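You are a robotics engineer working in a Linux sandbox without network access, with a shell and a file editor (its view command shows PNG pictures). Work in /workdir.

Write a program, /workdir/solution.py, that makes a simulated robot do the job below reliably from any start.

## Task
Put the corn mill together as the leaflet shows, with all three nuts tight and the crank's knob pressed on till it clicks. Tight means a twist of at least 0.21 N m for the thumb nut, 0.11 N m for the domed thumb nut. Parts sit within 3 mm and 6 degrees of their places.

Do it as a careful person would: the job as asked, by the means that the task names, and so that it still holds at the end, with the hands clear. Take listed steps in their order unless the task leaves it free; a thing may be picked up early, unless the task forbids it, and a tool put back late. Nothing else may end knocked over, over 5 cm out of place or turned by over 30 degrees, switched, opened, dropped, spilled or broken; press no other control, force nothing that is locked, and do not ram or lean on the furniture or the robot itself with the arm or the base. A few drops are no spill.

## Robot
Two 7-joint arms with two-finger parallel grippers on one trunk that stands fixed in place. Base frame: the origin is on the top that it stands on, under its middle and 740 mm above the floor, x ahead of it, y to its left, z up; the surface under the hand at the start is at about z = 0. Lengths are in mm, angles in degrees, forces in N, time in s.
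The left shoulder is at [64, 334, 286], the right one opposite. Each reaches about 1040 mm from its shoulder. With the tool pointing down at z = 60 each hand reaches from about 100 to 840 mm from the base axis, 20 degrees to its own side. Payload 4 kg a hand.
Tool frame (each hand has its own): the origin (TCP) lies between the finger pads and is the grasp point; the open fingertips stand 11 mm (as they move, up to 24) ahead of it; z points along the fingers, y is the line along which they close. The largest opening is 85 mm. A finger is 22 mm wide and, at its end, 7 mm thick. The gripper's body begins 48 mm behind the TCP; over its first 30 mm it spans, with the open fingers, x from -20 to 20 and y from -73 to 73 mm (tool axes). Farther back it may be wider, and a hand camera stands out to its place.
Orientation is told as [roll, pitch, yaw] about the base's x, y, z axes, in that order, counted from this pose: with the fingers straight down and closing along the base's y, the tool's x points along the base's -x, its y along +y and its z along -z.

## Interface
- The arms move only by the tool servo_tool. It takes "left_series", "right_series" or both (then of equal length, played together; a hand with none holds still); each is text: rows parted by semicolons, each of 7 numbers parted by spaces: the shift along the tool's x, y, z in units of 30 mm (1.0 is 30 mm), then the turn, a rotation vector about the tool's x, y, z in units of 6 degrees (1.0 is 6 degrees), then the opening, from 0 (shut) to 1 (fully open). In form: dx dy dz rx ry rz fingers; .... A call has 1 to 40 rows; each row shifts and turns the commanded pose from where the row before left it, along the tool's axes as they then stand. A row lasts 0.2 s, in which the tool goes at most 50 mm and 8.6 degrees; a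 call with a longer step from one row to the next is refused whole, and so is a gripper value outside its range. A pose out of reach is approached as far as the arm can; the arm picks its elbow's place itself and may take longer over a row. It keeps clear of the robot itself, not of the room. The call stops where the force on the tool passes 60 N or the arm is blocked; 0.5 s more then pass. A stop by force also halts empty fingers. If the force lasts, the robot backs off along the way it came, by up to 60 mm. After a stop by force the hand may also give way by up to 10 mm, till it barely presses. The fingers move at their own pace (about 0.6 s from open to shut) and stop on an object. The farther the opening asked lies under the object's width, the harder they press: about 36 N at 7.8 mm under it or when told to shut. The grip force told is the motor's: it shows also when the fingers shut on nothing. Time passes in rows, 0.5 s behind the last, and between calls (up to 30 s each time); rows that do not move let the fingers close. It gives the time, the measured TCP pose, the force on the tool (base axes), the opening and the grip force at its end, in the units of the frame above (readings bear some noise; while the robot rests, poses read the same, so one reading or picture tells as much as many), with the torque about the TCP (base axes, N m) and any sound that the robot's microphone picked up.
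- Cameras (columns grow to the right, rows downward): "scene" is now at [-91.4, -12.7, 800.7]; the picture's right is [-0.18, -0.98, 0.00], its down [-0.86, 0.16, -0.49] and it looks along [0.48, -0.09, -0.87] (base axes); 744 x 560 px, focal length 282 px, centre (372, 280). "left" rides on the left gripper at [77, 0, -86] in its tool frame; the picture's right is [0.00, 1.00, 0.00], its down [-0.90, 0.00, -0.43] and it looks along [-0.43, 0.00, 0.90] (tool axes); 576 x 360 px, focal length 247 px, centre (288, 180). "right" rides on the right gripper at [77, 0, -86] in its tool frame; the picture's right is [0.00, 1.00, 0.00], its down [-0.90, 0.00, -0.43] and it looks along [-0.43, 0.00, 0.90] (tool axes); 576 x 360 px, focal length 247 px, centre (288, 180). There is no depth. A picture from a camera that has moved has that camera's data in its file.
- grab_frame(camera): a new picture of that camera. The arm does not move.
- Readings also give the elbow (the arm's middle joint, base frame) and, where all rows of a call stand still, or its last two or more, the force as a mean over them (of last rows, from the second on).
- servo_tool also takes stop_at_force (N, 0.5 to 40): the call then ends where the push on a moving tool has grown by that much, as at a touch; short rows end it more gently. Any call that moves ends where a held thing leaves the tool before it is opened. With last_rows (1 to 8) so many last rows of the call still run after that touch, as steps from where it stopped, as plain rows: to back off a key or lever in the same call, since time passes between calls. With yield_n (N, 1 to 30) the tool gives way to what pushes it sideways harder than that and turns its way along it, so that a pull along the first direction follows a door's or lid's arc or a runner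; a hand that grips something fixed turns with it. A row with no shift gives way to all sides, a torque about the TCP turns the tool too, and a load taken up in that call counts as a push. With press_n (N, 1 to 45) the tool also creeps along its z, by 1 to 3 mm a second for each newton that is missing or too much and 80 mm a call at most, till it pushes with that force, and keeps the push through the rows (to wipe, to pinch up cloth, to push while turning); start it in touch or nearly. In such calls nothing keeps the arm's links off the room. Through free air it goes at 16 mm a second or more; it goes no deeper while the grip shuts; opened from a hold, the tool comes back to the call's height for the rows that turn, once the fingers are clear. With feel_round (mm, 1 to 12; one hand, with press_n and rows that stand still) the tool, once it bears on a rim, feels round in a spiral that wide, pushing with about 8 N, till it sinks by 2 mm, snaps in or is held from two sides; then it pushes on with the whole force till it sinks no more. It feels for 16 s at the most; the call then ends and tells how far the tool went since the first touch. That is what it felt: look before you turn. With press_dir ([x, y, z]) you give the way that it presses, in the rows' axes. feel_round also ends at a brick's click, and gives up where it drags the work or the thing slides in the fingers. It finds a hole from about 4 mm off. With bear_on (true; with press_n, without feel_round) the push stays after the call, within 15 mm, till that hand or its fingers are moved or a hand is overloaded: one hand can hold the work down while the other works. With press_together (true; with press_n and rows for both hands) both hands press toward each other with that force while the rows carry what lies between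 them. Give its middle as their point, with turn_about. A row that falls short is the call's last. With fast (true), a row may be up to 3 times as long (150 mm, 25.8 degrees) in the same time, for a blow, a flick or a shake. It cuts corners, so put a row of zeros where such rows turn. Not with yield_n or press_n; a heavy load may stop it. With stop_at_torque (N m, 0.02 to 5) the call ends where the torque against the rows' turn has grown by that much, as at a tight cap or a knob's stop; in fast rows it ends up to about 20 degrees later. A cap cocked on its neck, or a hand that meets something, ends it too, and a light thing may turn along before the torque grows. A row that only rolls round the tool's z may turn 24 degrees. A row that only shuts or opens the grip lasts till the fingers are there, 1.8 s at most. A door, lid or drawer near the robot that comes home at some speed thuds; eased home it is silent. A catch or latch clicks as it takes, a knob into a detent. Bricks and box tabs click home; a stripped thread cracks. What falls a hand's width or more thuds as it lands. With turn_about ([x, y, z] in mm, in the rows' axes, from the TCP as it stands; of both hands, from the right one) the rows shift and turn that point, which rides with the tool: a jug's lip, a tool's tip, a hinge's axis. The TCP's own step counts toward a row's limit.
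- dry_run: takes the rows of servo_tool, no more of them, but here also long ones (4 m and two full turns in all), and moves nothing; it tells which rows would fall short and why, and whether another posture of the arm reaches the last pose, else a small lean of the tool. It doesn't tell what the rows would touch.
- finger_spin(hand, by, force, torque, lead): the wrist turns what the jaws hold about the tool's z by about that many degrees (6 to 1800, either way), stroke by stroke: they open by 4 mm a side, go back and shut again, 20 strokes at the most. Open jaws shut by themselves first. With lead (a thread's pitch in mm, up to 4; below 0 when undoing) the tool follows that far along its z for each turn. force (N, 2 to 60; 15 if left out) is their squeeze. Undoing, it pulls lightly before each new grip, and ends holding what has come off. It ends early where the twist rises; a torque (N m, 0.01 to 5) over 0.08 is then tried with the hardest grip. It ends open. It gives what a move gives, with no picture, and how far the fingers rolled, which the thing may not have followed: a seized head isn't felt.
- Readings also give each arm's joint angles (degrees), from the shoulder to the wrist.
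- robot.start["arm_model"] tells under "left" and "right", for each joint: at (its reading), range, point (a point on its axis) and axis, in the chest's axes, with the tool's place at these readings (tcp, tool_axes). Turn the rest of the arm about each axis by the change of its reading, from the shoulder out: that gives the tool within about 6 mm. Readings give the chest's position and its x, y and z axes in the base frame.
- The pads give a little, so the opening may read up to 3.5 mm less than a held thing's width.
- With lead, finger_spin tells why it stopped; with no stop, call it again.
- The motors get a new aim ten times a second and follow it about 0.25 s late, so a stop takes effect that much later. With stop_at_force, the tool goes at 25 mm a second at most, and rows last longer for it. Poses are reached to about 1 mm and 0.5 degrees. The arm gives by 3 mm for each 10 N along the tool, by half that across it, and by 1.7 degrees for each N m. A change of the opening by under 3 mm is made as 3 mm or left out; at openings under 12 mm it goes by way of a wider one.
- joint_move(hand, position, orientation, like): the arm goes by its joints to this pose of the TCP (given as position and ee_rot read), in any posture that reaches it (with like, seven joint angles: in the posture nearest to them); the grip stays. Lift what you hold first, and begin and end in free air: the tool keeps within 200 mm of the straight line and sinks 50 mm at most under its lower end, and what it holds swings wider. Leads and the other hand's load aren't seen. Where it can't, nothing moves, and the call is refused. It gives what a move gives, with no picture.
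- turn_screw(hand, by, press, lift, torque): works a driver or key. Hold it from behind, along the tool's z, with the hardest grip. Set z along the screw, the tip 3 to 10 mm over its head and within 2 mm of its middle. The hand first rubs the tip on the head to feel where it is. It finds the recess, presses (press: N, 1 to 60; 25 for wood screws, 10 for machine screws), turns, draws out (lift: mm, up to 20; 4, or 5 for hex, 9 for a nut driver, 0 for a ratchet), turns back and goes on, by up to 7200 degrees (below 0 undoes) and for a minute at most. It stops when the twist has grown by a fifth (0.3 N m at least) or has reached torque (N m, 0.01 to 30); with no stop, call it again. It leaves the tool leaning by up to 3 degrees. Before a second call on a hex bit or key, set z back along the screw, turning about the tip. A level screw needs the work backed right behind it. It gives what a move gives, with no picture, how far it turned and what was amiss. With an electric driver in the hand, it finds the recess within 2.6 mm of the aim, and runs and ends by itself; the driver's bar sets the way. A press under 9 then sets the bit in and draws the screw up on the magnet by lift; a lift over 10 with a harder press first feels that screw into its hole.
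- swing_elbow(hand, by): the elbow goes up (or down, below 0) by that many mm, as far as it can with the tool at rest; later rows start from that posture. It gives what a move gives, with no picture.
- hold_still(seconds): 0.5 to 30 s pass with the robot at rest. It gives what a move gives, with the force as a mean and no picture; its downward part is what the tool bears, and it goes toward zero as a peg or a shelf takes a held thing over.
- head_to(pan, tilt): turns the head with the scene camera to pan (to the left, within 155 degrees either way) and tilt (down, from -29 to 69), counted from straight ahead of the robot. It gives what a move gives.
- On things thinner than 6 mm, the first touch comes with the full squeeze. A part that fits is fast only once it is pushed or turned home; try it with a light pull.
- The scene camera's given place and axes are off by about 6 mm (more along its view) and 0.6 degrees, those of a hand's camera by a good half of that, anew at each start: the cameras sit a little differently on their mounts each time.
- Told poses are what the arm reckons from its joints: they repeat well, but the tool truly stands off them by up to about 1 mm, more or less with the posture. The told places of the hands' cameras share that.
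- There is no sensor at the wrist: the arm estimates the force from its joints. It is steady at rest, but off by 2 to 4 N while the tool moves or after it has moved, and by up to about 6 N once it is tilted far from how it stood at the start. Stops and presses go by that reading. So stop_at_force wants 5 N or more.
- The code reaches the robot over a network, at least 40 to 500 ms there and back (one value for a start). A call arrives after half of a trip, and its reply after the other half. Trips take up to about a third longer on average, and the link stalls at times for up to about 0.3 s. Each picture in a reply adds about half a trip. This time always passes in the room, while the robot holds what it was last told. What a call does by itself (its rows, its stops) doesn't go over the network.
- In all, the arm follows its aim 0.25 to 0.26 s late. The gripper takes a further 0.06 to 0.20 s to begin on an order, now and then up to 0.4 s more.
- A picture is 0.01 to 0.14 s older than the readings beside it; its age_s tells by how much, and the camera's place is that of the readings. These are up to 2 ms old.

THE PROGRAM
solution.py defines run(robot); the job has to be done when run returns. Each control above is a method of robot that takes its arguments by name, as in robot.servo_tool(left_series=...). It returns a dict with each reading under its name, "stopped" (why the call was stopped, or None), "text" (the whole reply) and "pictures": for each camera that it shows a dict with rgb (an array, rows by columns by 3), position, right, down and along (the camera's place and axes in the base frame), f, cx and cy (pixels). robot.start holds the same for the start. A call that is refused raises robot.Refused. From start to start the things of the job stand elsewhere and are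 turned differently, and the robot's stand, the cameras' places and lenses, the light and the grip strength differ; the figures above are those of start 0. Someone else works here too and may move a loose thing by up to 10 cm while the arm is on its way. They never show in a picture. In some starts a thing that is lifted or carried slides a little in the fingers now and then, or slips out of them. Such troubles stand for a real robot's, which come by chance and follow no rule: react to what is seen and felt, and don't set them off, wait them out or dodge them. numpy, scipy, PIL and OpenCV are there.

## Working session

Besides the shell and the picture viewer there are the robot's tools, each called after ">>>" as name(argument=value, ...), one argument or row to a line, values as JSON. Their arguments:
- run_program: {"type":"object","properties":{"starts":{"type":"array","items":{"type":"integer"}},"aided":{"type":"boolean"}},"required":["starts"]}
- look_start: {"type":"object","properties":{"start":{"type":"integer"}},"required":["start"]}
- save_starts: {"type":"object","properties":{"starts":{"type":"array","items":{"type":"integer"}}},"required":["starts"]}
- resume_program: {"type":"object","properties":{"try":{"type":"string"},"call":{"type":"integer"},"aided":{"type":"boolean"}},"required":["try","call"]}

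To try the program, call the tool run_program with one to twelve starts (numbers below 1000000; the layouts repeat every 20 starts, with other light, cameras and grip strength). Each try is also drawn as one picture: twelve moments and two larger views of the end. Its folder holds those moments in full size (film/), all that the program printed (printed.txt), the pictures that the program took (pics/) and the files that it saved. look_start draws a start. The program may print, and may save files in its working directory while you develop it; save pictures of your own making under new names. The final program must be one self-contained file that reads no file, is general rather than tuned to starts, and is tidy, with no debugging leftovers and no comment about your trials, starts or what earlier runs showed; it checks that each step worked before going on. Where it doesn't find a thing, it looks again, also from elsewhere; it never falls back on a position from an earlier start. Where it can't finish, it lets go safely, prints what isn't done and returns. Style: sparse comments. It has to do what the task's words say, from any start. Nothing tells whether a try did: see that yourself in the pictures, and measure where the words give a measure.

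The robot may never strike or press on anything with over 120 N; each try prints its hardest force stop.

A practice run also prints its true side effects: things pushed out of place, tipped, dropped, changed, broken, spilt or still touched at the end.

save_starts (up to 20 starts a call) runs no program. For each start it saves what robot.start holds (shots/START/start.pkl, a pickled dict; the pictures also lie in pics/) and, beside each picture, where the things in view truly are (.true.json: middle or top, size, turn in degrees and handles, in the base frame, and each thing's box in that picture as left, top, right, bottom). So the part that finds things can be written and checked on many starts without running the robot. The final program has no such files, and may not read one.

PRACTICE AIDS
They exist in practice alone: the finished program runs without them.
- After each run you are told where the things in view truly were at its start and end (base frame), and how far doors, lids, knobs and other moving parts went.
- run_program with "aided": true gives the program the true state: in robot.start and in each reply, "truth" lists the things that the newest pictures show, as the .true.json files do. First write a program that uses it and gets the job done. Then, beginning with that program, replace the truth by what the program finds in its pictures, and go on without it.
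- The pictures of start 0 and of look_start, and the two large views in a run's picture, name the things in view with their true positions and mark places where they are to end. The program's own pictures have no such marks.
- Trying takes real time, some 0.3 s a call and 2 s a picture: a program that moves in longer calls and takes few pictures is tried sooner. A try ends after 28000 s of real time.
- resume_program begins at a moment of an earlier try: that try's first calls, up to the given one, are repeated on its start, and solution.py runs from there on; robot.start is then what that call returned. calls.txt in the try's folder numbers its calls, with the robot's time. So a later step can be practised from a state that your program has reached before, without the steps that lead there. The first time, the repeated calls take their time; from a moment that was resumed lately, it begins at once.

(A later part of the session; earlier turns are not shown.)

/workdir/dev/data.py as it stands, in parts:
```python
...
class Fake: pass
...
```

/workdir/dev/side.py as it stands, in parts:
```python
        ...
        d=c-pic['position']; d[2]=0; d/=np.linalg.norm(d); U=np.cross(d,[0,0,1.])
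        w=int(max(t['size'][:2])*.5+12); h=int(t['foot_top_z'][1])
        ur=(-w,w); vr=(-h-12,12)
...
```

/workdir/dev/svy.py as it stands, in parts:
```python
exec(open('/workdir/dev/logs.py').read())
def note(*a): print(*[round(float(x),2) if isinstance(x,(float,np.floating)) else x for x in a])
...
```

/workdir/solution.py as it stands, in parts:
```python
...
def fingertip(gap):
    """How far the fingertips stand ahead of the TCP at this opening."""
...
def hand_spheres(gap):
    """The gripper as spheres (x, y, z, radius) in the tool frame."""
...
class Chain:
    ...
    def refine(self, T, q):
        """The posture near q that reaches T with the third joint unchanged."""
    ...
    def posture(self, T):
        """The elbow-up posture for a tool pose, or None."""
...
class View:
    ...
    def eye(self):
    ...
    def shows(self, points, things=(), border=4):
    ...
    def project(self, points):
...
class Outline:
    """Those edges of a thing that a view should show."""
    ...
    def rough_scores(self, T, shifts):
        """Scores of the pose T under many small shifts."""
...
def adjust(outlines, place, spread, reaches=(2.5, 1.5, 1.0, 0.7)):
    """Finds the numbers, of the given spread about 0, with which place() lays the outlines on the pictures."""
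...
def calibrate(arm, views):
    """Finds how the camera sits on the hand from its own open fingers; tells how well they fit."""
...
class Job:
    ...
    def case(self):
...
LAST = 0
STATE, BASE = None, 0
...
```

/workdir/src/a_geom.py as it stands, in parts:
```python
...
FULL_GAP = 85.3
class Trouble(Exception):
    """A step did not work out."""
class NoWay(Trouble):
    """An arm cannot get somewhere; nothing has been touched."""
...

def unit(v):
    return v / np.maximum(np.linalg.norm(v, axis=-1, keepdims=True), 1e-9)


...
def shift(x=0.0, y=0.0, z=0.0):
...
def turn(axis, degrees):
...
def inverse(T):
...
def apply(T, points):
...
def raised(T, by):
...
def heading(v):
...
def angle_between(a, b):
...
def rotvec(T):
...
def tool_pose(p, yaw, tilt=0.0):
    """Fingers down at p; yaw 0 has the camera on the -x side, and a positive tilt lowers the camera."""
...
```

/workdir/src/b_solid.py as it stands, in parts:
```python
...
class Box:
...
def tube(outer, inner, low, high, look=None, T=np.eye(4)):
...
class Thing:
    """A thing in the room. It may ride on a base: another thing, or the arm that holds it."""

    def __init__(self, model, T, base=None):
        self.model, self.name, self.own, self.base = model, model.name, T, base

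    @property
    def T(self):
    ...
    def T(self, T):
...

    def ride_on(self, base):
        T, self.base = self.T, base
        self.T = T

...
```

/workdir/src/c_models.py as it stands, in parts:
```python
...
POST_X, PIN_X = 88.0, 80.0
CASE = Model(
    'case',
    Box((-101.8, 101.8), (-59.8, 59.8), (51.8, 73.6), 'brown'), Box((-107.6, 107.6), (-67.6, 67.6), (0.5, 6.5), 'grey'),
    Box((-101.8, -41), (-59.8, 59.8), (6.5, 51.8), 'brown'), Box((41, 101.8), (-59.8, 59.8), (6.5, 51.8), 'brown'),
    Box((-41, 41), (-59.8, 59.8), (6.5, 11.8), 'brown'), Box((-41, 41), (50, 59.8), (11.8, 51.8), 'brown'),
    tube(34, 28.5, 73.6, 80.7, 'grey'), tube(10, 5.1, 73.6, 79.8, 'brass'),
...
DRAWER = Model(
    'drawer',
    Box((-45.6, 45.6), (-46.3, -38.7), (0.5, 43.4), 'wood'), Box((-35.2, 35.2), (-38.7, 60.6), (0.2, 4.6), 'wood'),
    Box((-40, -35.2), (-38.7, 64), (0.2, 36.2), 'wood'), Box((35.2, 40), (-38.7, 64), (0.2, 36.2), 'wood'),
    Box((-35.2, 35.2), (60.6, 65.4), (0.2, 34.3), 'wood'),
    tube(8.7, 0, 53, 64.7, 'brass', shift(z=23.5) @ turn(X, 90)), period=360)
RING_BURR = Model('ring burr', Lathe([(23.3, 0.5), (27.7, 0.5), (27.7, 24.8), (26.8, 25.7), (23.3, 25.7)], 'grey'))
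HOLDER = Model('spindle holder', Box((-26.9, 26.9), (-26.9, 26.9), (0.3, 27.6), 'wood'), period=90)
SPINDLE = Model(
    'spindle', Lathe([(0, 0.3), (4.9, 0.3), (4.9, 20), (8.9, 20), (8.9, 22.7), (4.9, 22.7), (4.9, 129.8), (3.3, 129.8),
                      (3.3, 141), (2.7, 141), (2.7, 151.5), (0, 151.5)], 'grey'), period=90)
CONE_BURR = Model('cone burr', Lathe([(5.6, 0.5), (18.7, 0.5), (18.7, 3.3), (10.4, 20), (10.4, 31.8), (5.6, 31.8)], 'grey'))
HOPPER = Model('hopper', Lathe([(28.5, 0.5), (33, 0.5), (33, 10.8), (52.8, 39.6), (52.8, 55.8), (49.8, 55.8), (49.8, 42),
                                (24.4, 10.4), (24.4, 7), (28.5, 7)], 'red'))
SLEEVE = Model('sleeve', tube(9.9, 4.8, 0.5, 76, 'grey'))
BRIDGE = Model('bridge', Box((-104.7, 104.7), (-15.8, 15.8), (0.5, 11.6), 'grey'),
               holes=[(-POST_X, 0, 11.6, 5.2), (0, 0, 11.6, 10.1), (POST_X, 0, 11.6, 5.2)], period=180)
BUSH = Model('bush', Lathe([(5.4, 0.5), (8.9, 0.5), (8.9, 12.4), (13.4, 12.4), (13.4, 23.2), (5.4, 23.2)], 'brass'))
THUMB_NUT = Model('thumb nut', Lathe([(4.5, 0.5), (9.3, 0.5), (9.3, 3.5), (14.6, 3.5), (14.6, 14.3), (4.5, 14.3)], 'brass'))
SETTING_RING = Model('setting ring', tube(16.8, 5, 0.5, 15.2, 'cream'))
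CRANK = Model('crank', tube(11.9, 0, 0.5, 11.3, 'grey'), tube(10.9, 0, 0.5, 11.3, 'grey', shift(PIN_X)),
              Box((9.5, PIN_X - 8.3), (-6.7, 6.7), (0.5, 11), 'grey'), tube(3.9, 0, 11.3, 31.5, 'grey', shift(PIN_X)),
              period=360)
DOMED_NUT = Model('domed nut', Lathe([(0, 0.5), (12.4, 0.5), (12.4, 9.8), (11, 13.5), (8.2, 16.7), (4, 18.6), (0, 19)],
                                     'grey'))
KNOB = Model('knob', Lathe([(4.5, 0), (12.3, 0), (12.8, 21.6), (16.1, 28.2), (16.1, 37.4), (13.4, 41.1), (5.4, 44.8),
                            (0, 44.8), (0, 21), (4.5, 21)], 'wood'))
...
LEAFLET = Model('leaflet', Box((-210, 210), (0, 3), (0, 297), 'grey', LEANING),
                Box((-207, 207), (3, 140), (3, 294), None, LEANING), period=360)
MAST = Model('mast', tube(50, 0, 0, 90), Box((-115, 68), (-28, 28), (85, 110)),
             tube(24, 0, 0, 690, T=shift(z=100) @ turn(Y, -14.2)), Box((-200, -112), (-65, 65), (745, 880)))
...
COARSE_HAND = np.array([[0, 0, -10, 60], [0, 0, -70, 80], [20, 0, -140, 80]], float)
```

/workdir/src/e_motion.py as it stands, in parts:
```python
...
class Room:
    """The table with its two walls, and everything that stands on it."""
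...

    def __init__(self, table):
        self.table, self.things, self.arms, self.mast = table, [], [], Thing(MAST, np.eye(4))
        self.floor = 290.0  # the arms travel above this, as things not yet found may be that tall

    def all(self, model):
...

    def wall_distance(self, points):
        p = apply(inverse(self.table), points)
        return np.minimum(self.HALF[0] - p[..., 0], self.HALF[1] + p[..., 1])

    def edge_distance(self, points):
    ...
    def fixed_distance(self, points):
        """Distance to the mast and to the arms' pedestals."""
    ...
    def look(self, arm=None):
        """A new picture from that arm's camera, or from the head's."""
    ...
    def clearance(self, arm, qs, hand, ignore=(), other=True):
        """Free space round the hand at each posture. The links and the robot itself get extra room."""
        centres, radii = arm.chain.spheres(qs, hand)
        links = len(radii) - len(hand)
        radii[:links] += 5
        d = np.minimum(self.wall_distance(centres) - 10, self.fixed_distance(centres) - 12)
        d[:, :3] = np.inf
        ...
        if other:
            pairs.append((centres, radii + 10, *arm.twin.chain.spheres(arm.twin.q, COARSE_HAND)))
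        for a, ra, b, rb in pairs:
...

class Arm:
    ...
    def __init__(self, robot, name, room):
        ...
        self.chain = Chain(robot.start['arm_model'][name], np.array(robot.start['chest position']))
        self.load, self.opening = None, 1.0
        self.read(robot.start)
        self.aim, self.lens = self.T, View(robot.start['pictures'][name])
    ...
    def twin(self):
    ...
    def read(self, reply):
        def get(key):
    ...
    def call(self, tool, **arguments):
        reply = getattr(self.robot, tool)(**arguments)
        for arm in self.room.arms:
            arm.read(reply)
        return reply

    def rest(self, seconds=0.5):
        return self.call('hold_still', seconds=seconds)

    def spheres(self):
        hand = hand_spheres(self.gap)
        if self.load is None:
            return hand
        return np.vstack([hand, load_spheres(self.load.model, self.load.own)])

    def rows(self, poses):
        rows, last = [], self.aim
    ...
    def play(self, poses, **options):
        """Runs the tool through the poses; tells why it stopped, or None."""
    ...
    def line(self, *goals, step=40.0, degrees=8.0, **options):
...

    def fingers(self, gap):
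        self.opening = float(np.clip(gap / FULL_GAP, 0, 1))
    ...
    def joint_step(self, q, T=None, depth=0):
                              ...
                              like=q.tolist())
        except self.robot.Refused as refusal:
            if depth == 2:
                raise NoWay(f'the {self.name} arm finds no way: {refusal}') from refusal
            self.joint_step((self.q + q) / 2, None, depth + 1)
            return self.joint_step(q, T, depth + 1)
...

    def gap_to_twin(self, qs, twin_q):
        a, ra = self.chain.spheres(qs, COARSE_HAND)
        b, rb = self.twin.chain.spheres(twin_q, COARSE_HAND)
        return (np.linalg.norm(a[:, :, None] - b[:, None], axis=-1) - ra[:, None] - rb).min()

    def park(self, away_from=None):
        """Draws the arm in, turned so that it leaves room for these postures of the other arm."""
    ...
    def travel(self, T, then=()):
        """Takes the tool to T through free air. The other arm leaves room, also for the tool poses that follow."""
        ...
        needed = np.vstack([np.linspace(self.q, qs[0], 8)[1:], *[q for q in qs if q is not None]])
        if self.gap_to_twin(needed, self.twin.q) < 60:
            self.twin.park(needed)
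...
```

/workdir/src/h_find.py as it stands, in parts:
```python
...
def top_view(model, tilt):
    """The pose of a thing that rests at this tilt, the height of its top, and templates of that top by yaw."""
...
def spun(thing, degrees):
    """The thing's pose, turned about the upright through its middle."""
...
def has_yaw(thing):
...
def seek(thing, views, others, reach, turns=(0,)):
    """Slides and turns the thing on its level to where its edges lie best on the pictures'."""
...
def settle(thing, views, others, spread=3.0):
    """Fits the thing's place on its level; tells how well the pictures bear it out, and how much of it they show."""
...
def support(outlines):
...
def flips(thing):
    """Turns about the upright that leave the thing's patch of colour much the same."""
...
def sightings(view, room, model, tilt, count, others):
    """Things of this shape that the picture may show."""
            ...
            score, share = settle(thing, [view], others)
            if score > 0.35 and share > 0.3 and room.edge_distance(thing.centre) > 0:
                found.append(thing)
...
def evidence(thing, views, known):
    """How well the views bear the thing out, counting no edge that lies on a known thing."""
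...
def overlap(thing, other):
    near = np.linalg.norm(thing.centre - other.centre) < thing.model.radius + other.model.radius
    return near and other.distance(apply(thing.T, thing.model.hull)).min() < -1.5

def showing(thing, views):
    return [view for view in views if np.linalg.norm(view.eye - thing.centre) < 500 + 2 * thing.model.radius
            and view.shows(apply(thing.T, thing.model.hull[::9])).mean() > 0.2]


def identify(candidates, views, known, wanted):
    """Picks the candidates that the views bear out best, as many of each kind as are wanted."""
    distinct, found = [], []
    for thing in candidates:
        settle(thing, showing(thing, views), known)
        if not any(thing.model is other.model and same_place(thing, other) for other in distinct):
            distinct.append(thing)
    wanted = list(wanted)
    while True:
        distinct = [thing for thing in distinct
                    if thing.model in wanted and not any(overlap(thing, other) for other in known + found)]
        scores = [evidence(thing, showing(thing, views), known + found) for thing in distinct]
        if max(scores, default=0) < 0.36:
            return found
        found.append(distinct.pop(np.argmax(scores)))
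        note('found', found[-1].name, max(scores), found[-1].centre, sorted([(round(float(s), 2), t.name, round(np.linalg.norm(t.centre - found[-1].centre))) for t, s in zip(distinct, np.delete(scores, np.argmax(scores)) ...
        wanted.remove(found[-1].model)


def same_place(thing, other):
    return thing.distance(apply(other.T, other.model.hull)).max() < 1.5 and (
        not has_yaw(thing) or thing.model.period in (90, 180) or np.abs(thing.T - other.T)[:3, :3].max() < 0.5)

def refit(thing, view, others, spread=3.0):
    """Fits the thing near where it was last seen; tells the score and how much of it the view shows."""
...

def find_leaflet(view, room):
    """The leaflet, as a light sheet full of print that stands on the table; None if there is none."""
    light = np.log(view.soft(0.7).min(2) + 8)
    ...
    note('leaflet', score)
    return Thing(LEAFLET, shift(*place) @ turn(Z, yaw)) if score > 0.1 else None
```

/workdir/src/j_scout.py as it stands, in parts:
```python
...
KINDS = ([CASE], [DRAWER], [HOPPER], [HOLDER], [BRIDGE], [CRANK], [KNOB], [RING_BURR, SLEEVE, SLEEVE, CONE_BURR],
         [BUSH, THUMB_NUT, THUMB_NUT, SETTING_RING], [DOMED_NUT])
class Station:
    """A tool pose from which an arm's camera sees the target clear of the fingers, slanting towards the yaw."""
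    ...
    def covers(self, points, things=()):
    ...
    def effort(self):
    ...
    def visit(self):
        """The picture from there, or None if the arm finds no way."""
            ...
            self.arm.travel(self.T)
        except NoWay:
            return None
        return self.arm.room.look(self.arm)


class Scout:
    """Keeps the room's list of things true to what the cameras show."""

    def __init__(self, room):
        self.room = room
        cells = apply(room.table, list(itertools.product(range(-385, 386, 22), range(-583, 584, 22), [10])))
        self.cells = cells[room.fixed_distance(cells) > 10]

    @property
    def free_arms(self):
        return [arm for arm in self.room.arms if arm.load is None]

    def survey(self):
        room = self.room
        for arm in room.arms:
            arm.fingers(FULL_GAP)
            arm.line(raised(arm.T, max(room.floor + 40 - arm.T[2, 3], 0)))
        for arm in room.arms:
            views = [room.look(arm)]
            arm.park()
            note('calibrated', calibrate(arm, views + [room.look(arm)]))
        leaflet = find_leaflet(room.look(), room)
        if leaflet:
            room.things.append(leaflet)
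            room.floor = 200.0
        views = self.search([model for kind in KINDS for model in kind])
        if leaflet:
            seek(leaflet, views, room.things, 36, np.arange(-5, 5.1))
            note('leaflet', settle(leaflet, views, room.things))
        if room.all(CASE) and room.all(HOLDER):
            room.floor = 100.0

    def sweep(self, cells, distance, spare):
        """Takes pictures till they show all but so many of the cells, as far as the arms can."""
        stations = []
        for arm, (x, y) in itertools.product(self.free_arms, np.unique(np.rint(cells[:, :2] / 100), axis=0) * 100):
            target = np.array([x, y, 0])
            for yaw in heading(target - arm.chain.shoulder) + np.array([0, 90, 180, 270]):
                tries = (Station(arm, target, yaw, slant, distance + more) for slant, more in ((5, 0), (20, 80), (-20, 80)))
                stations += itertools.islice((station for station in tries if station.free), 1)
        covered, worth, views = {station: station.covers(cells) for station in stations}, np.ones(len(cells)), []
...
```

View /workdir/m.png

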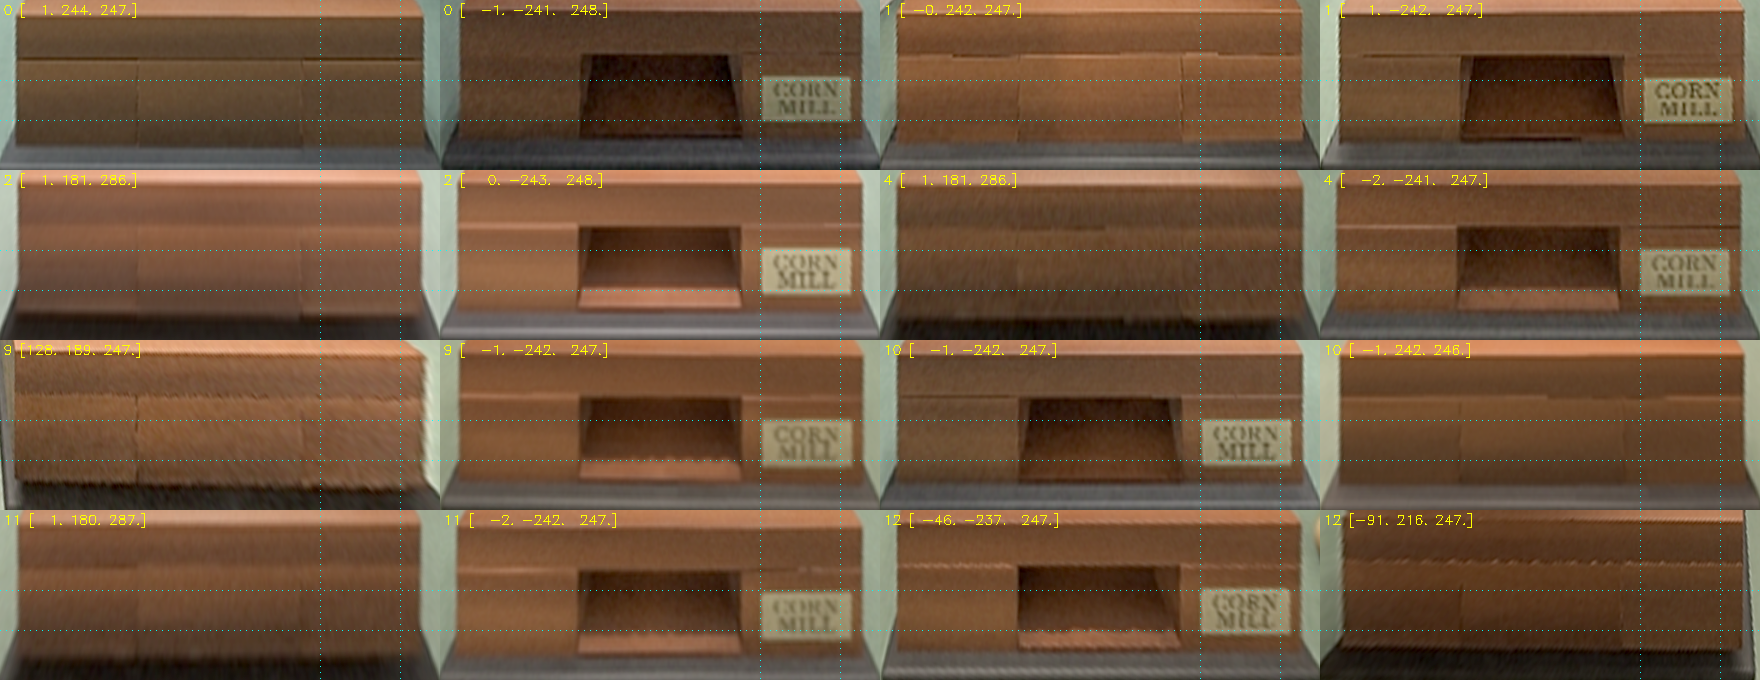

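```bash
cd /workdir; export OMP_NUM_THREADS=1 OPENBLAS_NUM_THREADS=1; cp -r src /tmp/src_old1
python - <<'E'
s=open('src/b_solid.py').read()
s=s.replace('''    def __init__(self, model, T, base=None):
        self.model, self.name, self.own, self.base = model, model.name, T, base
''','''    def __init__(self, model, T, base=None, lost=False):
        self.model, self.name, self.own, self.base, self.lost = model, model.name, T, base, lost

    @property
    def root(self):
        return self.base.root if isinstance(self.base, Thing) else self
''')
s=s.replace('''    def ride_on(self, base):''','''    @property
    def hull(self):
        return apply(self.T, self.model.hull)

    def ride_on(self, base):''')
open('src/b_solid.py','w').write(s)

s=open('src/c_models.py').read()
s=s.replace("""tube(3.9, 0, 11.3, 31.5, 'grey', shift(PIN_X)),
              period=360)""","""tube(3.9, 0, 11.3, 31.5, 'grey', shift(PIN_X)),
              Box((-3.5, 3.5), (-3.5, 3.5), (11.2, 11.3), 'grey'), period=360)""")
open('src/c_models.py','w').write(s)

s=open('src/e_motion.py').read()
i,j=s.index("    def __init__(self, table):"),s.index("    def wall_distance")
s=s[:i]+'''    def __init__(self):
        self.table, self.inventory, self.arms, self.mast = None, [], [], Thing(MAST, np.eye(4))
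        self.floor = 290.0  # the arms travel above this, as things not yet found may be that tall

    @property
    def things(self):
        """The things whose places are known."""
        return [thing for thing in self.inventory if not thing.root.lost]

    @property
    def loose(self):
        return [thing for thing in self.things if thing.base is None and thing.model not in (CASE, HOLDER, LEAFLET)]

    def the(self, model):
        return next(thing for thing in self.inventory if thing.model is model)

'''+s[j:]
s=s.replace("pairs.append((centres, radii + 10, *arm.twin.chain.spheres(arm.twin.q, COARSE_HAND)))","pairs.append((centres, radii + 10, *arm.twin.chain.spheres(arm.twin.q, arm.twin.bulk())))")
s=s.replace("        self.load, self.opening = None, 1.0\n","        self.load, self.grip, self.opening, self.busy = None, None, 1.0, False\n")
s=s.replace('''        reply = getattr(self.robot, tool)(**arguments)
        for arm in self.room.arms:
            arm.read(reply)
        return reply
''','''        try:
            reply = getattr(self.robot, tool)(**arguments)
        except self.robot.Refused as refusal:
            raise NoWay(f'the {self.name} arm refuses: {refusal}') from refusal
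        for arm in self.room.arms:
            arm.read(reply)
        for arm in self.room.arms:
            if arm.load and (arm.gap < arm.grip.width - 3.5 or arm is self and 'left the tool' in (reply['stopped'] or '')):
                thing, arm.load, arm.aim = arm.load, None, arm.T
                thing.ride_on(None)
                thing.lost = True
                raise Trouble(f'the {thing.name} slipped out of the fingers')
        return reply
''')
s=s.replace('''    def rows(self, poses):''','''    def bulk(self):
        """The hand and its load as the other arm has to reckon with them."""
        if self.busy:
            return hand_spheres(self.gap)[::2]
        if self.load is None:
            return COARSE_HAND
        return np.vstack([COARSE_HAND, [*apply(self.load.own, self.load.model.middle), self.load.model.radius]])

    def rows(self, poses):''')
s=s.replace('''    def fingers(self, gap):''','''    def go(self, *goals, **options):
        """As line, where nothing should be in the way."""
        stopped = self.line(*goals, **options)
        if stopped:
            raise Trouble(f'the {self.name} arm was stopped: {stopped}')

    def press(self, force, poses, **options):
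        """Runs through the poses while pushing down; gives what the robot tells."""
        self.play(poses, press_n=force, press_dir=(-self.T[2, :3]).tolist(), **options)
        return self.reply['text']

    def fingers(self, gap):''')
s=s.replace('''        except self.robot.Refused as refusal:
            if depth == 2:
                raise NoWay(f'the {self.name} arm finds no way: {refusal}') from refusal
''','''        except NoWay:
            if depth == 2:
                raise
''')
s=s.replace('''    def gap_to_twin(self, qs, twin_q):
        a, ra = self.chain.spheres(qs, COARSE_HAND)
        b, rb = self.twin.chain.spheres(twin_q, COARSE_HAND)
''','''    def gap_to_twin(self, qs, twin_q, hand=None):
        a, ra = self.chain.spheres(qs, self.bulk() if hand is None else hand)
        b, rb = self.twin.chain.spheres(twin_q, self.twin.bulk() if hand is None else hand)
''')
s=s.replace("        if self.gap_to_twin(needed, self.twin.q) < 60:","        if not self.twin.busy and self.gap_to_twin(needed, self.twin.q) < 60:")
open('src/e_motion.py','w').write(s)

s=open('src/h_find.py').read()
s=s.replace("other.distance(apply(thing.T, thing.model.hull)).min()","other.distance(thing.hull).min()")
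s=s.replace("view.shows(apply(thing.T, thing.model.hull[::9]))","view.shows(thing.hull[::9])")
s=s.replace("thing.distance(apply(other.T, other.model.hull)).max()","thing.distance(other.hull).max()")
s=s.replace("if score > 0.35 and share > 0.3 and room","if score > 0.28 and share > 0.3 and room")
i,j=s.index("def identify"),s.index("def same_place")
s=s[:i]+'''def identify(candidates, views, known, wanted):
    """Picks the candidates that the views bear out best, as many of each kind as are wanted; also gives the runners-up."""
    distinct, found, wanted = [], [], list(wanted)
    for thing in candidates:
        if not any(thing.model is other.model and same_place(thing, other) for other in distinct):
            settle(thing, showing(thing, views), known)
            distinct.append(thing)
    while True:
        scores = {thing: evidence(thing, showing(thing, views), known + found) for thing in distinct
                  if thing.model in wanted and not any(overlap(thing, other) for other in known + found)}
        distinct = sorted(scores, key=lambda thing: 0.04 * (thing.T[2, 2] < -0.5) - scores[thing])
        if not distinct or scores[distinct[0]] < 0.38:
            return found, distinct[:2]
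        note('found', distinct[0].name, scores[distinct[0]], distinct[0].centre, distinct[0].T[2, 2], [(round(float(scores[t]), 2), t.name, round(np.linalg.norm(t.centre - distinct[0].centre))) for t in distinct[1:3]])
        found.append(distinct.pop(0))
        wanted.remove(found[-1].model)


'''+s[j:]
s=s.replace("        not has_yaw(thing) or thing.model.period in (90, 180) or np.abs(thing.T - other.T)[:3, :3].max() < 0.5)",
"        np.abs(thing.T - other.T)[:3, 0 if thing.model.period == 360 else 2].max() < 0.1)")
i=s.index("def find_leaflet")
s=s[:i]+'''def fit_along(thing, view, others, place, values):
    """Fits a thing that has one way to move, place(value) being its pose on its base; gives the value and the score."""
    def rough(value):
        thing.own = place(value)
        outline = Outline(view, thing, others, 3.0)
        return outline.rough_scores(thing.T, np.zeros((1, 3)))[0] * min(1, 4 * outline.share) if len(outline.edges) else 0

    def put(more):
        thing.own = place(start + more[0])
    start = max(values, key=rough)
    put([0])
    outlines = [Outline(view, thing, others)]
    return start + adjust(outlines, put, [1.0], (2, 1.3, 1, 0.7))[0], support(outlines)[0]


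def fit_in_hand(load, view):
    """Fits how the load sits between the fingers, where it may have slid; tells how well the picture bears it out."""
    start = load.own

    def pitched(T, degrees):
        return shift(z=15) @ turn(Y, degrees) @ shift(z=-15) @ T

    def fit(T, spread):
        def place(values):
            load.own = shift(*values[:3]) @ pitched(T, values[3])
        load.own = T
        outlines = [Outline(view, load)]
        adjust(outlines, place, spread, (3, 2, 1.3, 1, 0.7))
        return support(outlines)[0], load.own
    shifts, rough = np.array(list(itertools.product(np.arange(-10, 10.1, 0.7), [0], np.arange(-6, 16, 0.7)))), []
    for degrees in range(-18, 19, 3):
        load.own = pitched(start, degrees)
        outline = Outline(view, load, spacing=5)
        if len(outline.edges):
            scores = outline.rough_scores(load.T, shifts @ load.base.T[:3, :3].T)
            rough.append((scores.max(), shift(*shifts[scores.argmax()]) @ load.own))
    kept = fit(start, [1.5, 0.2, 0.5, 1.0])
    slid = fit(max(rough, key=first)[1], [2.0, 0.2, 2.0, 2.0]) if rough else kept
    note('in hand', *[x for s, T in (kept, slid) for x in (s, (T - start)[:3, 3], rotvec(T @ inverse(start))[1])])
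    score, load.own = slid if slid[0] > kept[0] + 0.1 else kept
    return score


def shows_label(view, case, others):
    """Whether the pale label lies where the case's front has it; None if the picture cannot tell."""
    patch = np.array(list(itertools.product(range(55, 92, 4), [-61], range(22, 40, 4))))
    greens = []
    for points in apply(case.T, patch), apply(case.T, patch * [-1, 1, 1]), apply(case.T, patch * [1, 1, 0.5] + 48 * Z):
        u, v = np.rint(view.project(points[view.shows(points, others)])).astype(int).T
        colour = np.log(view.rgb[v, u] + 8.0)
        greens.append(np.median(colour[:, 1] - colour[:, 0]) if len(u) > 8 else np.nan)
    note('label', np.array(greens))
    return None if np.isnan(greens[0] - np.fmin(*greens[1:])) else bool(greens[0] - np.fmin(*greens[1:]) > 0.17)


'''+s[i:]
s=s.replace("return Thing(LEAFLET, shift(*place) @ turn(Z, yaw)) if score > 0.1 else None","return shift(*place) @ turn(Z, yaw) if score > 0.1 else None")
s=s.replace('"""The leaflet, as a light sheet','"""The pose of the leaflet, a light sheet')
open('src/h_find.py','w').write(s)
s=open('src/a_geom.py').read()
s=s.replace('''def unit(v):''','''def first(pair):
    return pair[0]


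def unit(v):''')
open('src/a_geom.py','w').write(s)
E
cat > src/i_plan.py <<'E'


# ---------------------------------------------------------------- choosing grips

# The tilts at which a part can come to rest; the first is the usual one.
RESTS = {RING_BURR: (0, 90), SPINDLE: (92.1,), CONE_BURR: (0, 106.2, 180), HOPPER: (0, 63, 180), SLEEVE: (0, 90),
         BUSH: (0, 90, 69.4, 180), THUMB_NUT: (0, 90, 180), SETTING_RING: (0, 90), DOMED_NUT: (0, 90, 180),
         KNOB: (83, 0, 180)}
HOVER = 95.0


class Grip:
    """A way to hold a part: the tool's axis runs through `at`, and the fingertips reach past it by `bite`."""

    def __init__(self, at, width, bite, yaw=0.0, tilt=0.0, cost=0.0):
        self.T = tool_pose(at, yaw, tilt) @ shift(z=bite - fingertip(width))
        self.width, self.wide, self.tilt, self.cost = width, width + 16, tilt, cost + abs(tilt) / 3
        self.hand = np.vstack([hand_spheres(self.wide), hand_spheres(width)[:24]])


def bite(depth, tilt):
    """How far fingers at this tilt can reach past a point, if their tips are to end this depth under it."""
    return (depth - 11 * abs(math.sin(math.radians(tilt)))) / abs(math.cos(math.radians(tilt)))


def grips(at, width, depth, yaws=(0,), tilts=(0, 15, 30, 45), cost=0.0):
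    return [Grip(at, width, bite(depth, tilt), yaw, side * tilt, cost)
            for yaw in yaws for tilt in tilts for side in ((1, -1) if tilt else (1,))]


def lying_grips(z, width, depth, height, tilts=(40, 50, 60, 130)):
    """Slanting grips that also suit a round part which lies on its side, with its point z at this height."""
    return [Grip((0, 0, z), width, min(bite(depth, tilt), bite(height - 1, 90 - tilt), 9), 0, side * tilt, 3)
            for tilt in tilts for side in (1, -1)]


GRIPS = {
    DRAWER: [grip for x in (-20, 20) for grip in grips((x, -42.5, 38), 7.8, 8, (0, 180), (0, 20, 40))]
            + [grip for x in (-37.6, 37.6) for grip in grips((x, -22, 30), 5, 9, (90, 270), (0, 20), 8)],
    RING_BURR: grips((0, 0, 19), 55.6, 9.5) + lying_grips(19, 55.6, 9.5, 27),
    SPINDLE: grips((0, 0, 112), 9.8, 18, (0, 30, 60)) + lying_grips(95, 9.8, 18, 6.2, (45, 55, 65)),
    CONE_BURR: grips((0, 0, 27), 21, 8) + lying_grips(26, 21, 7, 11.5, (50, 60, 70, 140)),
    HOPPER: grips((0, 51.3, 51), 4.8, 7.5) + grips((0, -51.3, 51), 4.8, 7.5),
    SLEEVE: grips((0, 0, 63), 19.8, 15) + lying_grips(60, 19.8, 15, 9.9, (40, 50, 60)),
    BRIDGE: grips((0, 0, 7), 32, 5, tilts=(0, 15, 30)),
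    BUSH: grips((0, 0, 19), 27, 5.5) + lying_grips(18, 27, 4.5, 13.4),
    THUMB_NUT: grips((0, 0, 9.5), 29.2, 6.5) + lying_grips(8.5, 29.2, 6, 14.6),
    SETTING_RING: grips((0, 0, 9), 33.3, 7) + lying_grips(8, 33.3, 6, 16.8, (40, 50, 60)),
    CRANK: grips((36, 0, 7), 13.8, 5, (0, 180), (0, 15, 30)),
    DOMED_NUT: grips((0, 0, 7), 24.9, 5) + lying_grips(6, 24.9, 4.5, 12.4),
    KNOB: [Grip((0, 0, 33), 31.8, 8, 0, side * tilt, abs(tilt - 45) / 4 - tilt / 3)
           for tilt in (0, 30, 40, 50, 60, 70, 83, 130) for side in (1, -1)],
}
FAR_DRAWER_GRIPS = grips((0, 63, 28), 5, 9, (0, 180), cost=8) + [
    grip for x in (-37.6, 37.6) for grip in grips((x, 15, 30), 5, 9, (90, 270), cost=8)]


class Plan:
    """An arm, a grip, and the tool's pose in the part's frame."""

    def __init__(self, cost, arm, grip, hold):
        self.cost, self.arm, self.grip, self.hold = cost, arm, grip, hold


def strain(arm, tool, top, hand, ignore, least=1.5):
    """How awkward it is to come straight down to this tool pose from that height: inf if it cannot be done."""
    if (apply(tool, hand[:, :3])[:, 2] - hand[:, 3]).min() < 0.3 or tool[2, 2] > -0.1:
        return np.inf
    ends = [arm.chain.posture(raised(tool, h)) for h in (0, top)]
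    if ends[0] is None or ends[1] is None or np.abs(ends[0] - ends[1]).max() > 60:
        return np.inf
    qs = [arm.chain.refine(raised(tool, h), ends[0] + (ends[1] - ends[0]) * h / top) for h in (0, 8, *np.arange(20, top, 22), top)]
    if any(q is None for q in qs):
        return np.inf
    qs = np.array(qs)
    free, slack = arm.room.clearance(arm, qs, hand, ignore, other=False).min(), arm.chain.slack(qs)
    if free < least or slack < 3:
        return np.inf
    return max(15 - free, 0) + 60 / slack + max(np.abs(qs[:, 6]).max() - 70, 0) / 10 + max(45 - qs[:, 3].min(), 0) / 3


def best_spin(arm, thing, T, hold, hand, top, ignore=(), least=1.5):
    """Of the turns about its axis that the thing allows at T, the one that strains the arm least: (strain, turn)."""
    spins = [turn(Z, angle) for angle in range(0, 360, thing.model.period or 15)]
    slants = [abs((T @ spin @ hold)[2, 1]) for spin in spins]
    return min(((strain(arm, T @ spin @ hold, top, hand, [thing, *ignore], least) + 40 * slant if slant < 0.3 else np.inf, spin)
                for spin, slant in zip(spins, slants)), key=first)


def ways_to_take(thing, arms, choice, ignore=()):
    """Plans to pick the thing up, those with the plainest grips first."""
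    for grip, arm in itertools.product(sorted(choice, key=lambda grip: grip.cost), arms):
        cost, spin = best_spin(arm, thing, thing.T, grip.T, grip.hand, HOVER, ignore, 2.5)
        if cost < np.inf:
            yield Plan(grip.cost + cost, arm, grip, spin @ grip.T)


def plan_move(takes, thing, goal, top, ignore=()):
    """The best of these plans for lowering the thing onto the goal from that height, or None."""
    best = np.inf, None
    for plan in takes:
        if best[0] < plan.grip.cost + 4:
            break
        cost = plan.cost + best_spin(plan.arm, thing, goal, plan.grip.T, plan.grip.hand, top, ignore)[0]
        best = min(best, (cost, plan), key=first)
    return best[1]


def resting(model, place, yaw, tilt):
    return shift(*place[:2]) @ turn(Z, yaw) @ top_view(model, tilt)[0]


def plan_crank_stop(arms, crank, nut_hold):
    """Poses in which one hand forks the crank's end and leaves the other room to turn the nut: (cost, arm, pose)."""
    hand, options = hand_spheres(40), []
    for arm in arms:
        turning = [arm.twin.chain.posture(raised(nut_hold @ turn(Z, yaw), h)) for yaw in range(0, 360, 45) for h in (0, 70)]
        turning = np.array([q for q in turning if q is not None])
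        for by, tilt in itertools.product(range(-45, 46, 15), (45, 60, 72, -60, -72)) if len(turning) > 8 else ():
            tool = crank.T @ Grip((PIN_X, 0, 6), 22, min(bite(14, tilt), 9), by + 180 * (tilt > 0), tilt).T
            cost = strain(arm, tool, 60, hand, [crank])
            gap = arm.twin.gap_to_twin(turning, arm.chain.posture(tool), hand[::2]) if cost < np.inf else 0
            if gap > 32:
                options.append((cost + abs(by) / 8 + max(70 - gap, 0) / 2, arm, tool))
    return sorted(options, key=first)
E
python - <<'E'
s=open('/workdir/src/j_scout.py').read()
i=s.index('class Scout:')
s=s[:i]+'''class Scout:
    """Keeps the places of the room's things true to what the cameras show."""

    def __init__(self, room):
        self.room, self.cells = room, None
        room.inventory = [Thing(model, None, lost=True) for model in itertools.chain([LEAFLET], *KINDS)]
        room.inventory.append(Thing(SPINDLE, shift(z=8), room.the(HOLDER)))

    @property
    def free_arms(self):
        return [arm for arm in self.room.arms if arm.load is None]

    def overview(self, find):
        """What find() makes of the head's picture; the head turns while that is nothing."""
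        for pan in None, 0, -25, 25:
            if pan is not None:
                self.room.arms[0].call('head_to', pan=pan, tilt=58)
            found = find(self.room.look())
            if found is not None:
                return found
        return None

    def survey(self):
        room, leaflet = self.room, self.room.the(LEAFLET)
        for arm in room.arms:
            arm.go(raised(arm.T, max(room.floor + 40 - arm.T[2, 3], 0)))
        room.table = self.overview(find_table)
        if room.table is None:
            raise Trouble('the table is not to be seen')
        cells = apply(room.table, list(itertools.product(range(-385, 386, 22), range(-583, 584, 22), [10])))
        self.cells = cells[room.fixed_distance(cells) > 10]
        for arm in room.arms:
            views = [room.look(arm)]
            arm.park()
            note('calibrated', calibrate(arm, views + [room.look(arm)]))
        leaflet.own = self.overview(lambda view: find_leaflet(view, room))
        leaflet.lost = leaflet.own is None
        views = self.search()
        if not leaflet.lost:
            seek(leaflet, views, room.things, 36, np.arange(-5, 5.1))
            settle(leaflet, views, room.things)

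    def search(self):
        """Looks for all that is lost: first round where it was, then all over the table, ever more closely."""
        room, views, sighted, doubts = self.room, [], {}, []
        wanted = [thing for thing in room.inventory if thing.lost and thing.model is not LEAFLET]
        last = np.array([thing.centre * [1, 1, 0] for thing in wanted if thing.own is not None])
        rounds = [(np.inf, 1, 400, 60), (np.inf, 1, 360, 10), (np.inf, 2, 330, 30)]
        rounds = [(140, 2, 300, 6), (280, 2, 330, 15)] + rounds if len(last) else rounds
        for count, (reach, times, distance, spare) in enumerate(rounds):
            room.floor = 230.0 if room.the(CASE).lost or room.the(HOLDER).lost else 100.0
            cells = self.cells[self.open_space(self.cells) > 8]
            if reach < np.inf:
                cells = cells[np.linalg.norm(cells[:, None] - last, axis=-1).min(1) < reach]
            cells = cells[sum((self.shown(cells, view) for view in views), np.zeros(len(cells))) < times]
            views += self.sweep(cells, distance, spare)
            views += filter(None, (self.look_closely(doubt.hull[::9], 230, 0, 180, 15) for doubt in doubts[:3]))
            doubts = self.recognise(wanted, views, sighted, anyhow=len(last) or count > 1)
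            note('still lost', [thing.name for thing in wanted if thing.lost])
            if not any(thing.lost for thing in wanted):
                break
        if not room.the(CASE).lost:
            room.floor = 180.0 if room.the(HOLDER).lost else 100.0
            if room.the(CASE) in wanted:
                self.find_front(room.the(CASE))
        return views

    def open_space(self, points):
        return functools.reduce(np.minimum, [thing.distance(points) for thing in self.room.things], self.room.fixed_distance(points))

    def shown(self, cells, view):
        return view.shows(cells, self.room.things, 15) & (np.linalg.norm(cells - view.eye, axis=1) < 520)

    def sweep(self, cells, distance, spare):
        """Takes pictures till they show all but so many of the cells, as far as the arms can."""
        stations = []
        for arm, (x, y) in itertools.product(self.free_arms, np.unique(np.rint(cells[:, :2] / 100), axis=0) * 100):
            target = np.array([x, y, 0])
            for yaw in heading(target - arm.chain.shoulder) + np.array([0, 90, 180, 270]):
                tries = (Station(arm, target, yaw, slant, distance + more) for slant, more in ((5, 0), (20, 80), (-20, 80)))
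                stations += itertools.islice((station for station in tries if station.free), 1)
        covered, worth, views = {station: station.covers(cells) for station in stations}, np.ones(len(cells)), []
        while stations and worth.sum() > spare and len(views) < 12:
            stations.sort(key=lambda station: -worth[covered[station]].sum() / station.effort())
            gains = [worth[station.covers(cells, self.room.things)].sum() / station.effort() for station in stations[:10]]
            if max(gains) < spare / 10:
                break
            station = stations.pop(np.argmax(gains))
            view = station.visit()
            if view:
                views.append(view)
                worth[covered[station]] *= 0.5
                worth[self.shown(cells, view)] = 0
        note('swept', len(cells), len(views), worth.sum())
        return views

    def look_closely(self, points, distance, yaw, spread, slant):
        """A picture of the points, slanting towards about this heading; None if there is none to be had."""
        options = [(abs(by) / spread + less / 10, Station(arm, points.mean(0), yaw + by + 180 * (side < 0), side * (slant - less), distance))
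                   for arm in self.free_arms for by in np.linspace(-spread, spread, 9) for side in (1, -1) for less in (0, 15)]
        options = [(cost + station.effort() - 6 * station.covers(points, self.room.things).mean(), station)
                   for cost, station in options if station.free]
        return next(filter(None, (station.visit() for _, station in sorted(options, key=first)[:4])), None)

    def recognise(self, wanted, views, sighted, anyhow):
        """Places those of the wanted things that the pictures show; gives the doubtful sightings of the others."""
        room, doubts = self.room, []
        for thing in wanted:
            thing.lost = True
        for kind in (*KINDS, [SPINDLE]):
            things, candidates = [thing for thing in wanted if thing.model in kind], []
            for model, view in itertools.product(dict.fromkeys(thing.model for thing in things), views):
                for tilt in RESTS.get(model, (0,))[:None if anyhow else 1]:
                    if (model, tilt, view) not in sighted:
                        count = kind.count(model) + (1 if model.radius > 55 else 3)
                        sighted[model, tilt, view] = sightings(view, room, model, tilt, count, room.things)
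                    candidates += sighted[model, tilt, view]
            found, runners_up = identify(candidates, views, room.things, [thing.model for thing in things])
            doubts += runners_up
            for seen in found:
                thing = next(thing for thing in things if thing.lost and thing.model is seen.model)
                thing.own, thing.lost = seen.T, False
        return doubts

    def find_front(self, case):
        """The case's long sides look alike from above; its label tells the front."""
        for _ in range(4):
            face = apply(case.T, list(itertools.product((-73, 0, 73), [-62], (20, 40))))
            view = self.look_closely(face, 280, heading(case.T[:3, 1]), 45, 40)
            if view:
                self.confirm(case, view)
                if shows_label(view, case, [thing for thing in self.room.things if thing is not case]):
                    return
            case.T = case.T @ turn(Z, 180)
        case.lost = True

    def confirm(self, thing, view, closely=False):
        """Fits the thing anew; where the picture has nothing or something else there, it counts as lost."""
        thing, things = thing.root, self.room.things
        before = thing.T
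        score, share = refit(thing, view, things, 0.5 if thing.model is CASE else 3.0)
        note('confirm', thing.name, score, share, (thing.T - before)[:3, 3], rotvec(inverse(before) @ thing.T)[2])
        if share < 0.15:
            thing.T = before
        elif score < (0.3 if thing.model is CASE else 0.36):
            thing.T, thing.lost = before, True
            raise Trouble(f'the {thing.name} is not where it was')
        if closely:
            rivals = [Thing(thing.model, spun(thing, flip)) for flip in flips(thing)[1:]]
            rivals += [Thing(model, thing.T) for kind in KINDS if thing.model in kind and thing.T[2, 2] > 0.9
                       for model in dict.fromkeys(kind) if model is not thing.model]
            scores = [refit(rival, view, [other for other in things if other is not thing])[0] for rival in rivals]
            note('rivals', np.array(scores))
            if max(scores, default=0) > score + 0.04:
                rival = rivals[np.argmax(scores)]
                thing.T = rival.T
                for other in self.room.loose:
                    other.lost = rival.model is not thing.model and other.model in (rival.model, thing.model)
                raise Trouble(f'the {thing.name} is not as it seemed')

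    def glance(self, view):
        """Notes which of the loose things in plain sight are no longer at their places."""
        for thing in self.room.loose + [self.room.the(HOLDER)]:
            if not thing.lost and np.linalg.norm(thing.centre - view.eye) < 380 and view.shows(thing.hull[::9]).all():
                score, share = refit(Thing(thing.model, thing.T), view, [other for other in self.room.things if other is not thing])
                thing.lost = share > 0.8 and score < 0.27
                note('glance', thing.name, score, share)
'''
open('/workdir/src/j_scout.py','w').write(s)
E
cat > src/k_job.py <<'E'


# ---------------------------------------------------------------- handling parts

LANE = Box((-52, 52), (-208, -55), (0, 60))  # what the drawer needs in front of the case


class Hands:
    """Takes parts, carries them and puts them down."""

    def __init__(self, robot):
        self.room = Room()
        self.arms = [Arm(robot, name, self.room) for name in ('left', 'right')]
        self.scout = Scout(self.room)
        self.case = self.room.the(CASE)

    def reach_for(self, thing, plan):
        """Brings the open fingers round the thing."""
        arm = plan.arm
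        note('reach for', thing.name, arm.name, plan.grip.tilt, plan.cost)
        arm.travel(raised(thing.T @ plan.hold, HOVER), [thing.T @ plan.hold])
        arm.fingers(plan.grip.wide)
        view = self.room.look(arm)
        self.scout.confirm(thing, view, closely=thing.base is None)
        tool = thing.T @ plan.hold
        over = thing.hull[:, 2].max() + 8 - (apply(tool, plan.grip.hand[:, :3])[:, 2] - plan.grip.hand[:, 3]).min()
        arm.go(raised(tool, min(over, HOVER)), step=15)
        self.scout.confirm(thing, self.room.look(arm))
        self.scout.glance(view)
        tool = thing.T @ plan.hold
        arm.go(raised(tool, min(over, HOVER)))
        arm.go(tool, step=4, stop_at_force=12)

    def take(self, thing, plan):
        arm = plan.arm
        self.reach_for(thing, plan)
        arm.fingers(0)
        note('gripped', arm.gap, plan.grip.width, arm.squeeze, arm.force)
        if not -3.5 < arm.gap - plan.grip.width < 3:
            arm.fingers(plan.grip.wide)
            thing.root.lost = True
            raise Trouble(f'the fingers missed the {thing.name}')
        thing.ride_on(arm)
        thing.own = shift(y=inverse(plan.hold)[1, 3] - thing.own[1, 3]) @ thing.own
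        arm.load, arm.grip = thing, plan.grip
        fit_in_hand(thing, self.room.look(arm))
        tool = arm.aim
        arm.go(raised(tool, 30), step=10)
        arm.go(raised(tool, HOVER), step=25)

    def let_go(self, arm, base, seat, up):
        thing, arm.load = arm.load, None
        note('let go', thing.name, (inverse(base.T @ seat if base else seat) @ thing.T)[:3, 3], arm.force)
        thing.base, thing.own = base, seat
        arm.fingers(arm.grip.wide - 4)
        arm.go(raised(arm.aim, 20), step=8)
        arm.go(raised(arm.aim, up - 20), step=25)

    def free_places(self, thing, tilts):
        """Poses in which the thing could rest out of the way, the handiest first."""
        room, cells = self.room, self.scout.cells
        space = np.minimum.reduce([room.edge_distance(cells) - 20, room.fixed_distance(cells) - 50]
                                  + [other.distance(cells) - other.hull[:, 2].max() / 4 for other in room.things
                                     if other is not thing and other.base not in self.arms])
        if not self.case.lost:
            space = np.minimum(space, LANE.distance(apply(inverse(self.case.T), cells)) - 10)
        space -= thing.model.radius
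        reach = np.array([np.linalg.norm((cells - arm.chain.shoulder)[:, :2], axis=1) for arm in self.arms])
        cost = np.linalg.norm(cells - thing.centre, axis=1) / 10 + np.maximum(70 - space, 0) + np.abs(reach - 460).mean(0) / 4
        cost[space < 15] = np.inf
        for _ in range(8):
            if cost.min() == np.inf:
                return
            place = cells[cost.argmin()]
            cost[np.linalg.norm(cells - place, axis=1) < 80] = np.inf
            for tilt in tilts:
                yaws = range(0, 360, 45) if tilt % 180 or thing.model.period else (0,)
                yield from (resting(thing.model, place, yaw, tilt) for yaw in yaws)

    def set_down(self, arm, places):
        """Puts the load on the table, in the first of these poses that the arm manages."""
        thing = arm.load
        for place in places:
            cost, spin = best_spin(arm, thing, place, inverse(thing.own), arm.grip.hand, HOVER, least=0)
            if cost < np.inf:
                arm.travel(raised(place @ spin @ inverse(thing.own), HOVER))
                fit_in_hand(thing, self.room.look(arm))
                tool = place @ spin @ inverse(thing.own)
                arm.go(raised(tool, 12), step=15)
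                arm.line(raised(tool, -3), step=1.5, stop_at_force=5)
                self.let_go(arm, None, shift(*(thing.T - place)[:2, 3]) @ place, HOVER)
                return
        raise NoWay(f'there is no place for the {thing.name}')

    def set_aside(self, thing, suits=lambda: True):
        """Moves a loose thing to a free place that suits; tells whether there was a way."""
        start, tilt = thing.T, angle_between(thing.T[:3, 2], Z)
        takes = list(ways_to_take(thing, self.arms, GRIPS[thing.model] + FAR_DRAWER_GRIPS * (thing.model is DRAWER)))
        tilts = [rest for rest in RESTS.get(thing.model, (0,)) if rest < 150]
        tilts = tilts[:1] if tilt < 150 else [rest for rest in tilts if rest > 0][:1]
        for place in self.free_places(thing, tilts) if takes else ():
            plan = plan_move(takes, thing, place, HOVER)
            thing.T = place
            suitable = plan and suits()
            thing.T = start
            if suitable:
                note('set aside', thing.name, place[:3, 3])
                self.take(thing, plan)
                self.set_down(plan.arm, itertools.chain([place], self.free_places(thing, tilts)))
                return True
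        return False

    def prepare(self, thing, goal, top, arms, choice):
        """A plan to bring the thing to the goal; where there is none, it or its neighbours are moved first."""
        def plan(ignore=()):
            return plan_move(ways_to_take(thing, arms, choice, ignore), thing, goal, top, ignore)
        for _ in range(4):
            direct = plan()
            if direct:
                return direct
            others = [other for other in self.room.loose if other is not thing]
            hindered = plan(others)
            if hindered:
                hand = np.vstack([apply(T @ hindered.hold, hindered.grip.hand[:, :3]) for T in (thing.T, goal)])
                if any(self.set_aside(other) for other in sorted(others, key=lambda other: other.distance(hand).min())[:2]):
                    continue
            if thing.base or not self.set_aside(thing, plan):
                break
        raise NoWay(f'no grip suits the {thing.name}')

    def head_room(self, goal, entry):
        """From how high the load comes down: it arrives above all of the mill."""
        mill = max(thing.hull[:, 2].max() for thing in self.room.things if thing.root is self.case)
        return max(entry + 30, mill + 15 - goal[2, 3])

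    def aim(self, arm, base, seat):
        """Looks at the load and at where it goes; gives the tool's pose that has the load on its seat."""
        view = self.room.look(arm)
        fit_in_hand(arm.load, view)
        self.scout.confirm(base, view)
        if base.model is CRANK:
            self.find_crank(view)
        return base.T @ seat @ inverse(arm.load.own)

    def find_crank(self, view):
        crank, things = self.room.the(CRANK), self.room.things
        start = crank.own
        for span in 20, 180:
            yaw, score = fit_along(crank, view, things, lambda by: turn(Z, by) @ start, np.arange(-span, span, 1.5))
            note('crank', yaw, score)
            if score > 0.35:
                return
        crank.own = start

    def line_up(self, arm, base, seat, entry):
        """Brings the load to just above its way in; gives the tool's pose that has it on the seat."""
        load, top = arm.load, self.head_room(base.T @ seat, entry)
        cost, spin = best_spin(arm, load, base.T @ seat, inverse(load.own), arm.grip.hand, top, least=0)
        if cost == np.inf:
            raise NoWay(f'the {load.name} cannot be put on in this grip')
        tool = base.T @ seat @ spin @ inverse(load.own)
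        arm.travel(raised(tool, top), [tool])
        for _ in range(2):
            tool = self.aim(arm, base, seat @ spin)
            if strain(arm, tool, entry + 4, arm.grip.hand, [load], -1) == np.inf:
                raise NoWay(f'the {load.name} sits askew in the fingers')
            arm.go(raised(tool, entry + 4), step=12)
        return tool

    def sink(self, arm, tool):
        """Lowers the tool to this pose, feeling for the way in at each rim; tells how far it stays short."""
        def short():
            return arm.T[2, 3] - tool[2, 3]
        for _ in range(4):
            start = short()
            heights = np.r_[np.arange(start, start - 8, -2), np.arange(start - 8, 6, -4), np.arange(6, -2.1, -2)]
            arm.play([raised(tool, h) for h in np.unique(heights[(heights < start) & (heights > -2.1)])[::-1]], stop_at_force=7)
            note('sink', arm.reply['stopped'], arm.T[:3, 3] - tool[:3, 3], arm.force)
            if short() < 2:
                break
            stuck = short()
            if arm.load.model is CRANK and stuck < 15:
                self.feel_for_square(arm)
            if short() > stuck - 1.5:
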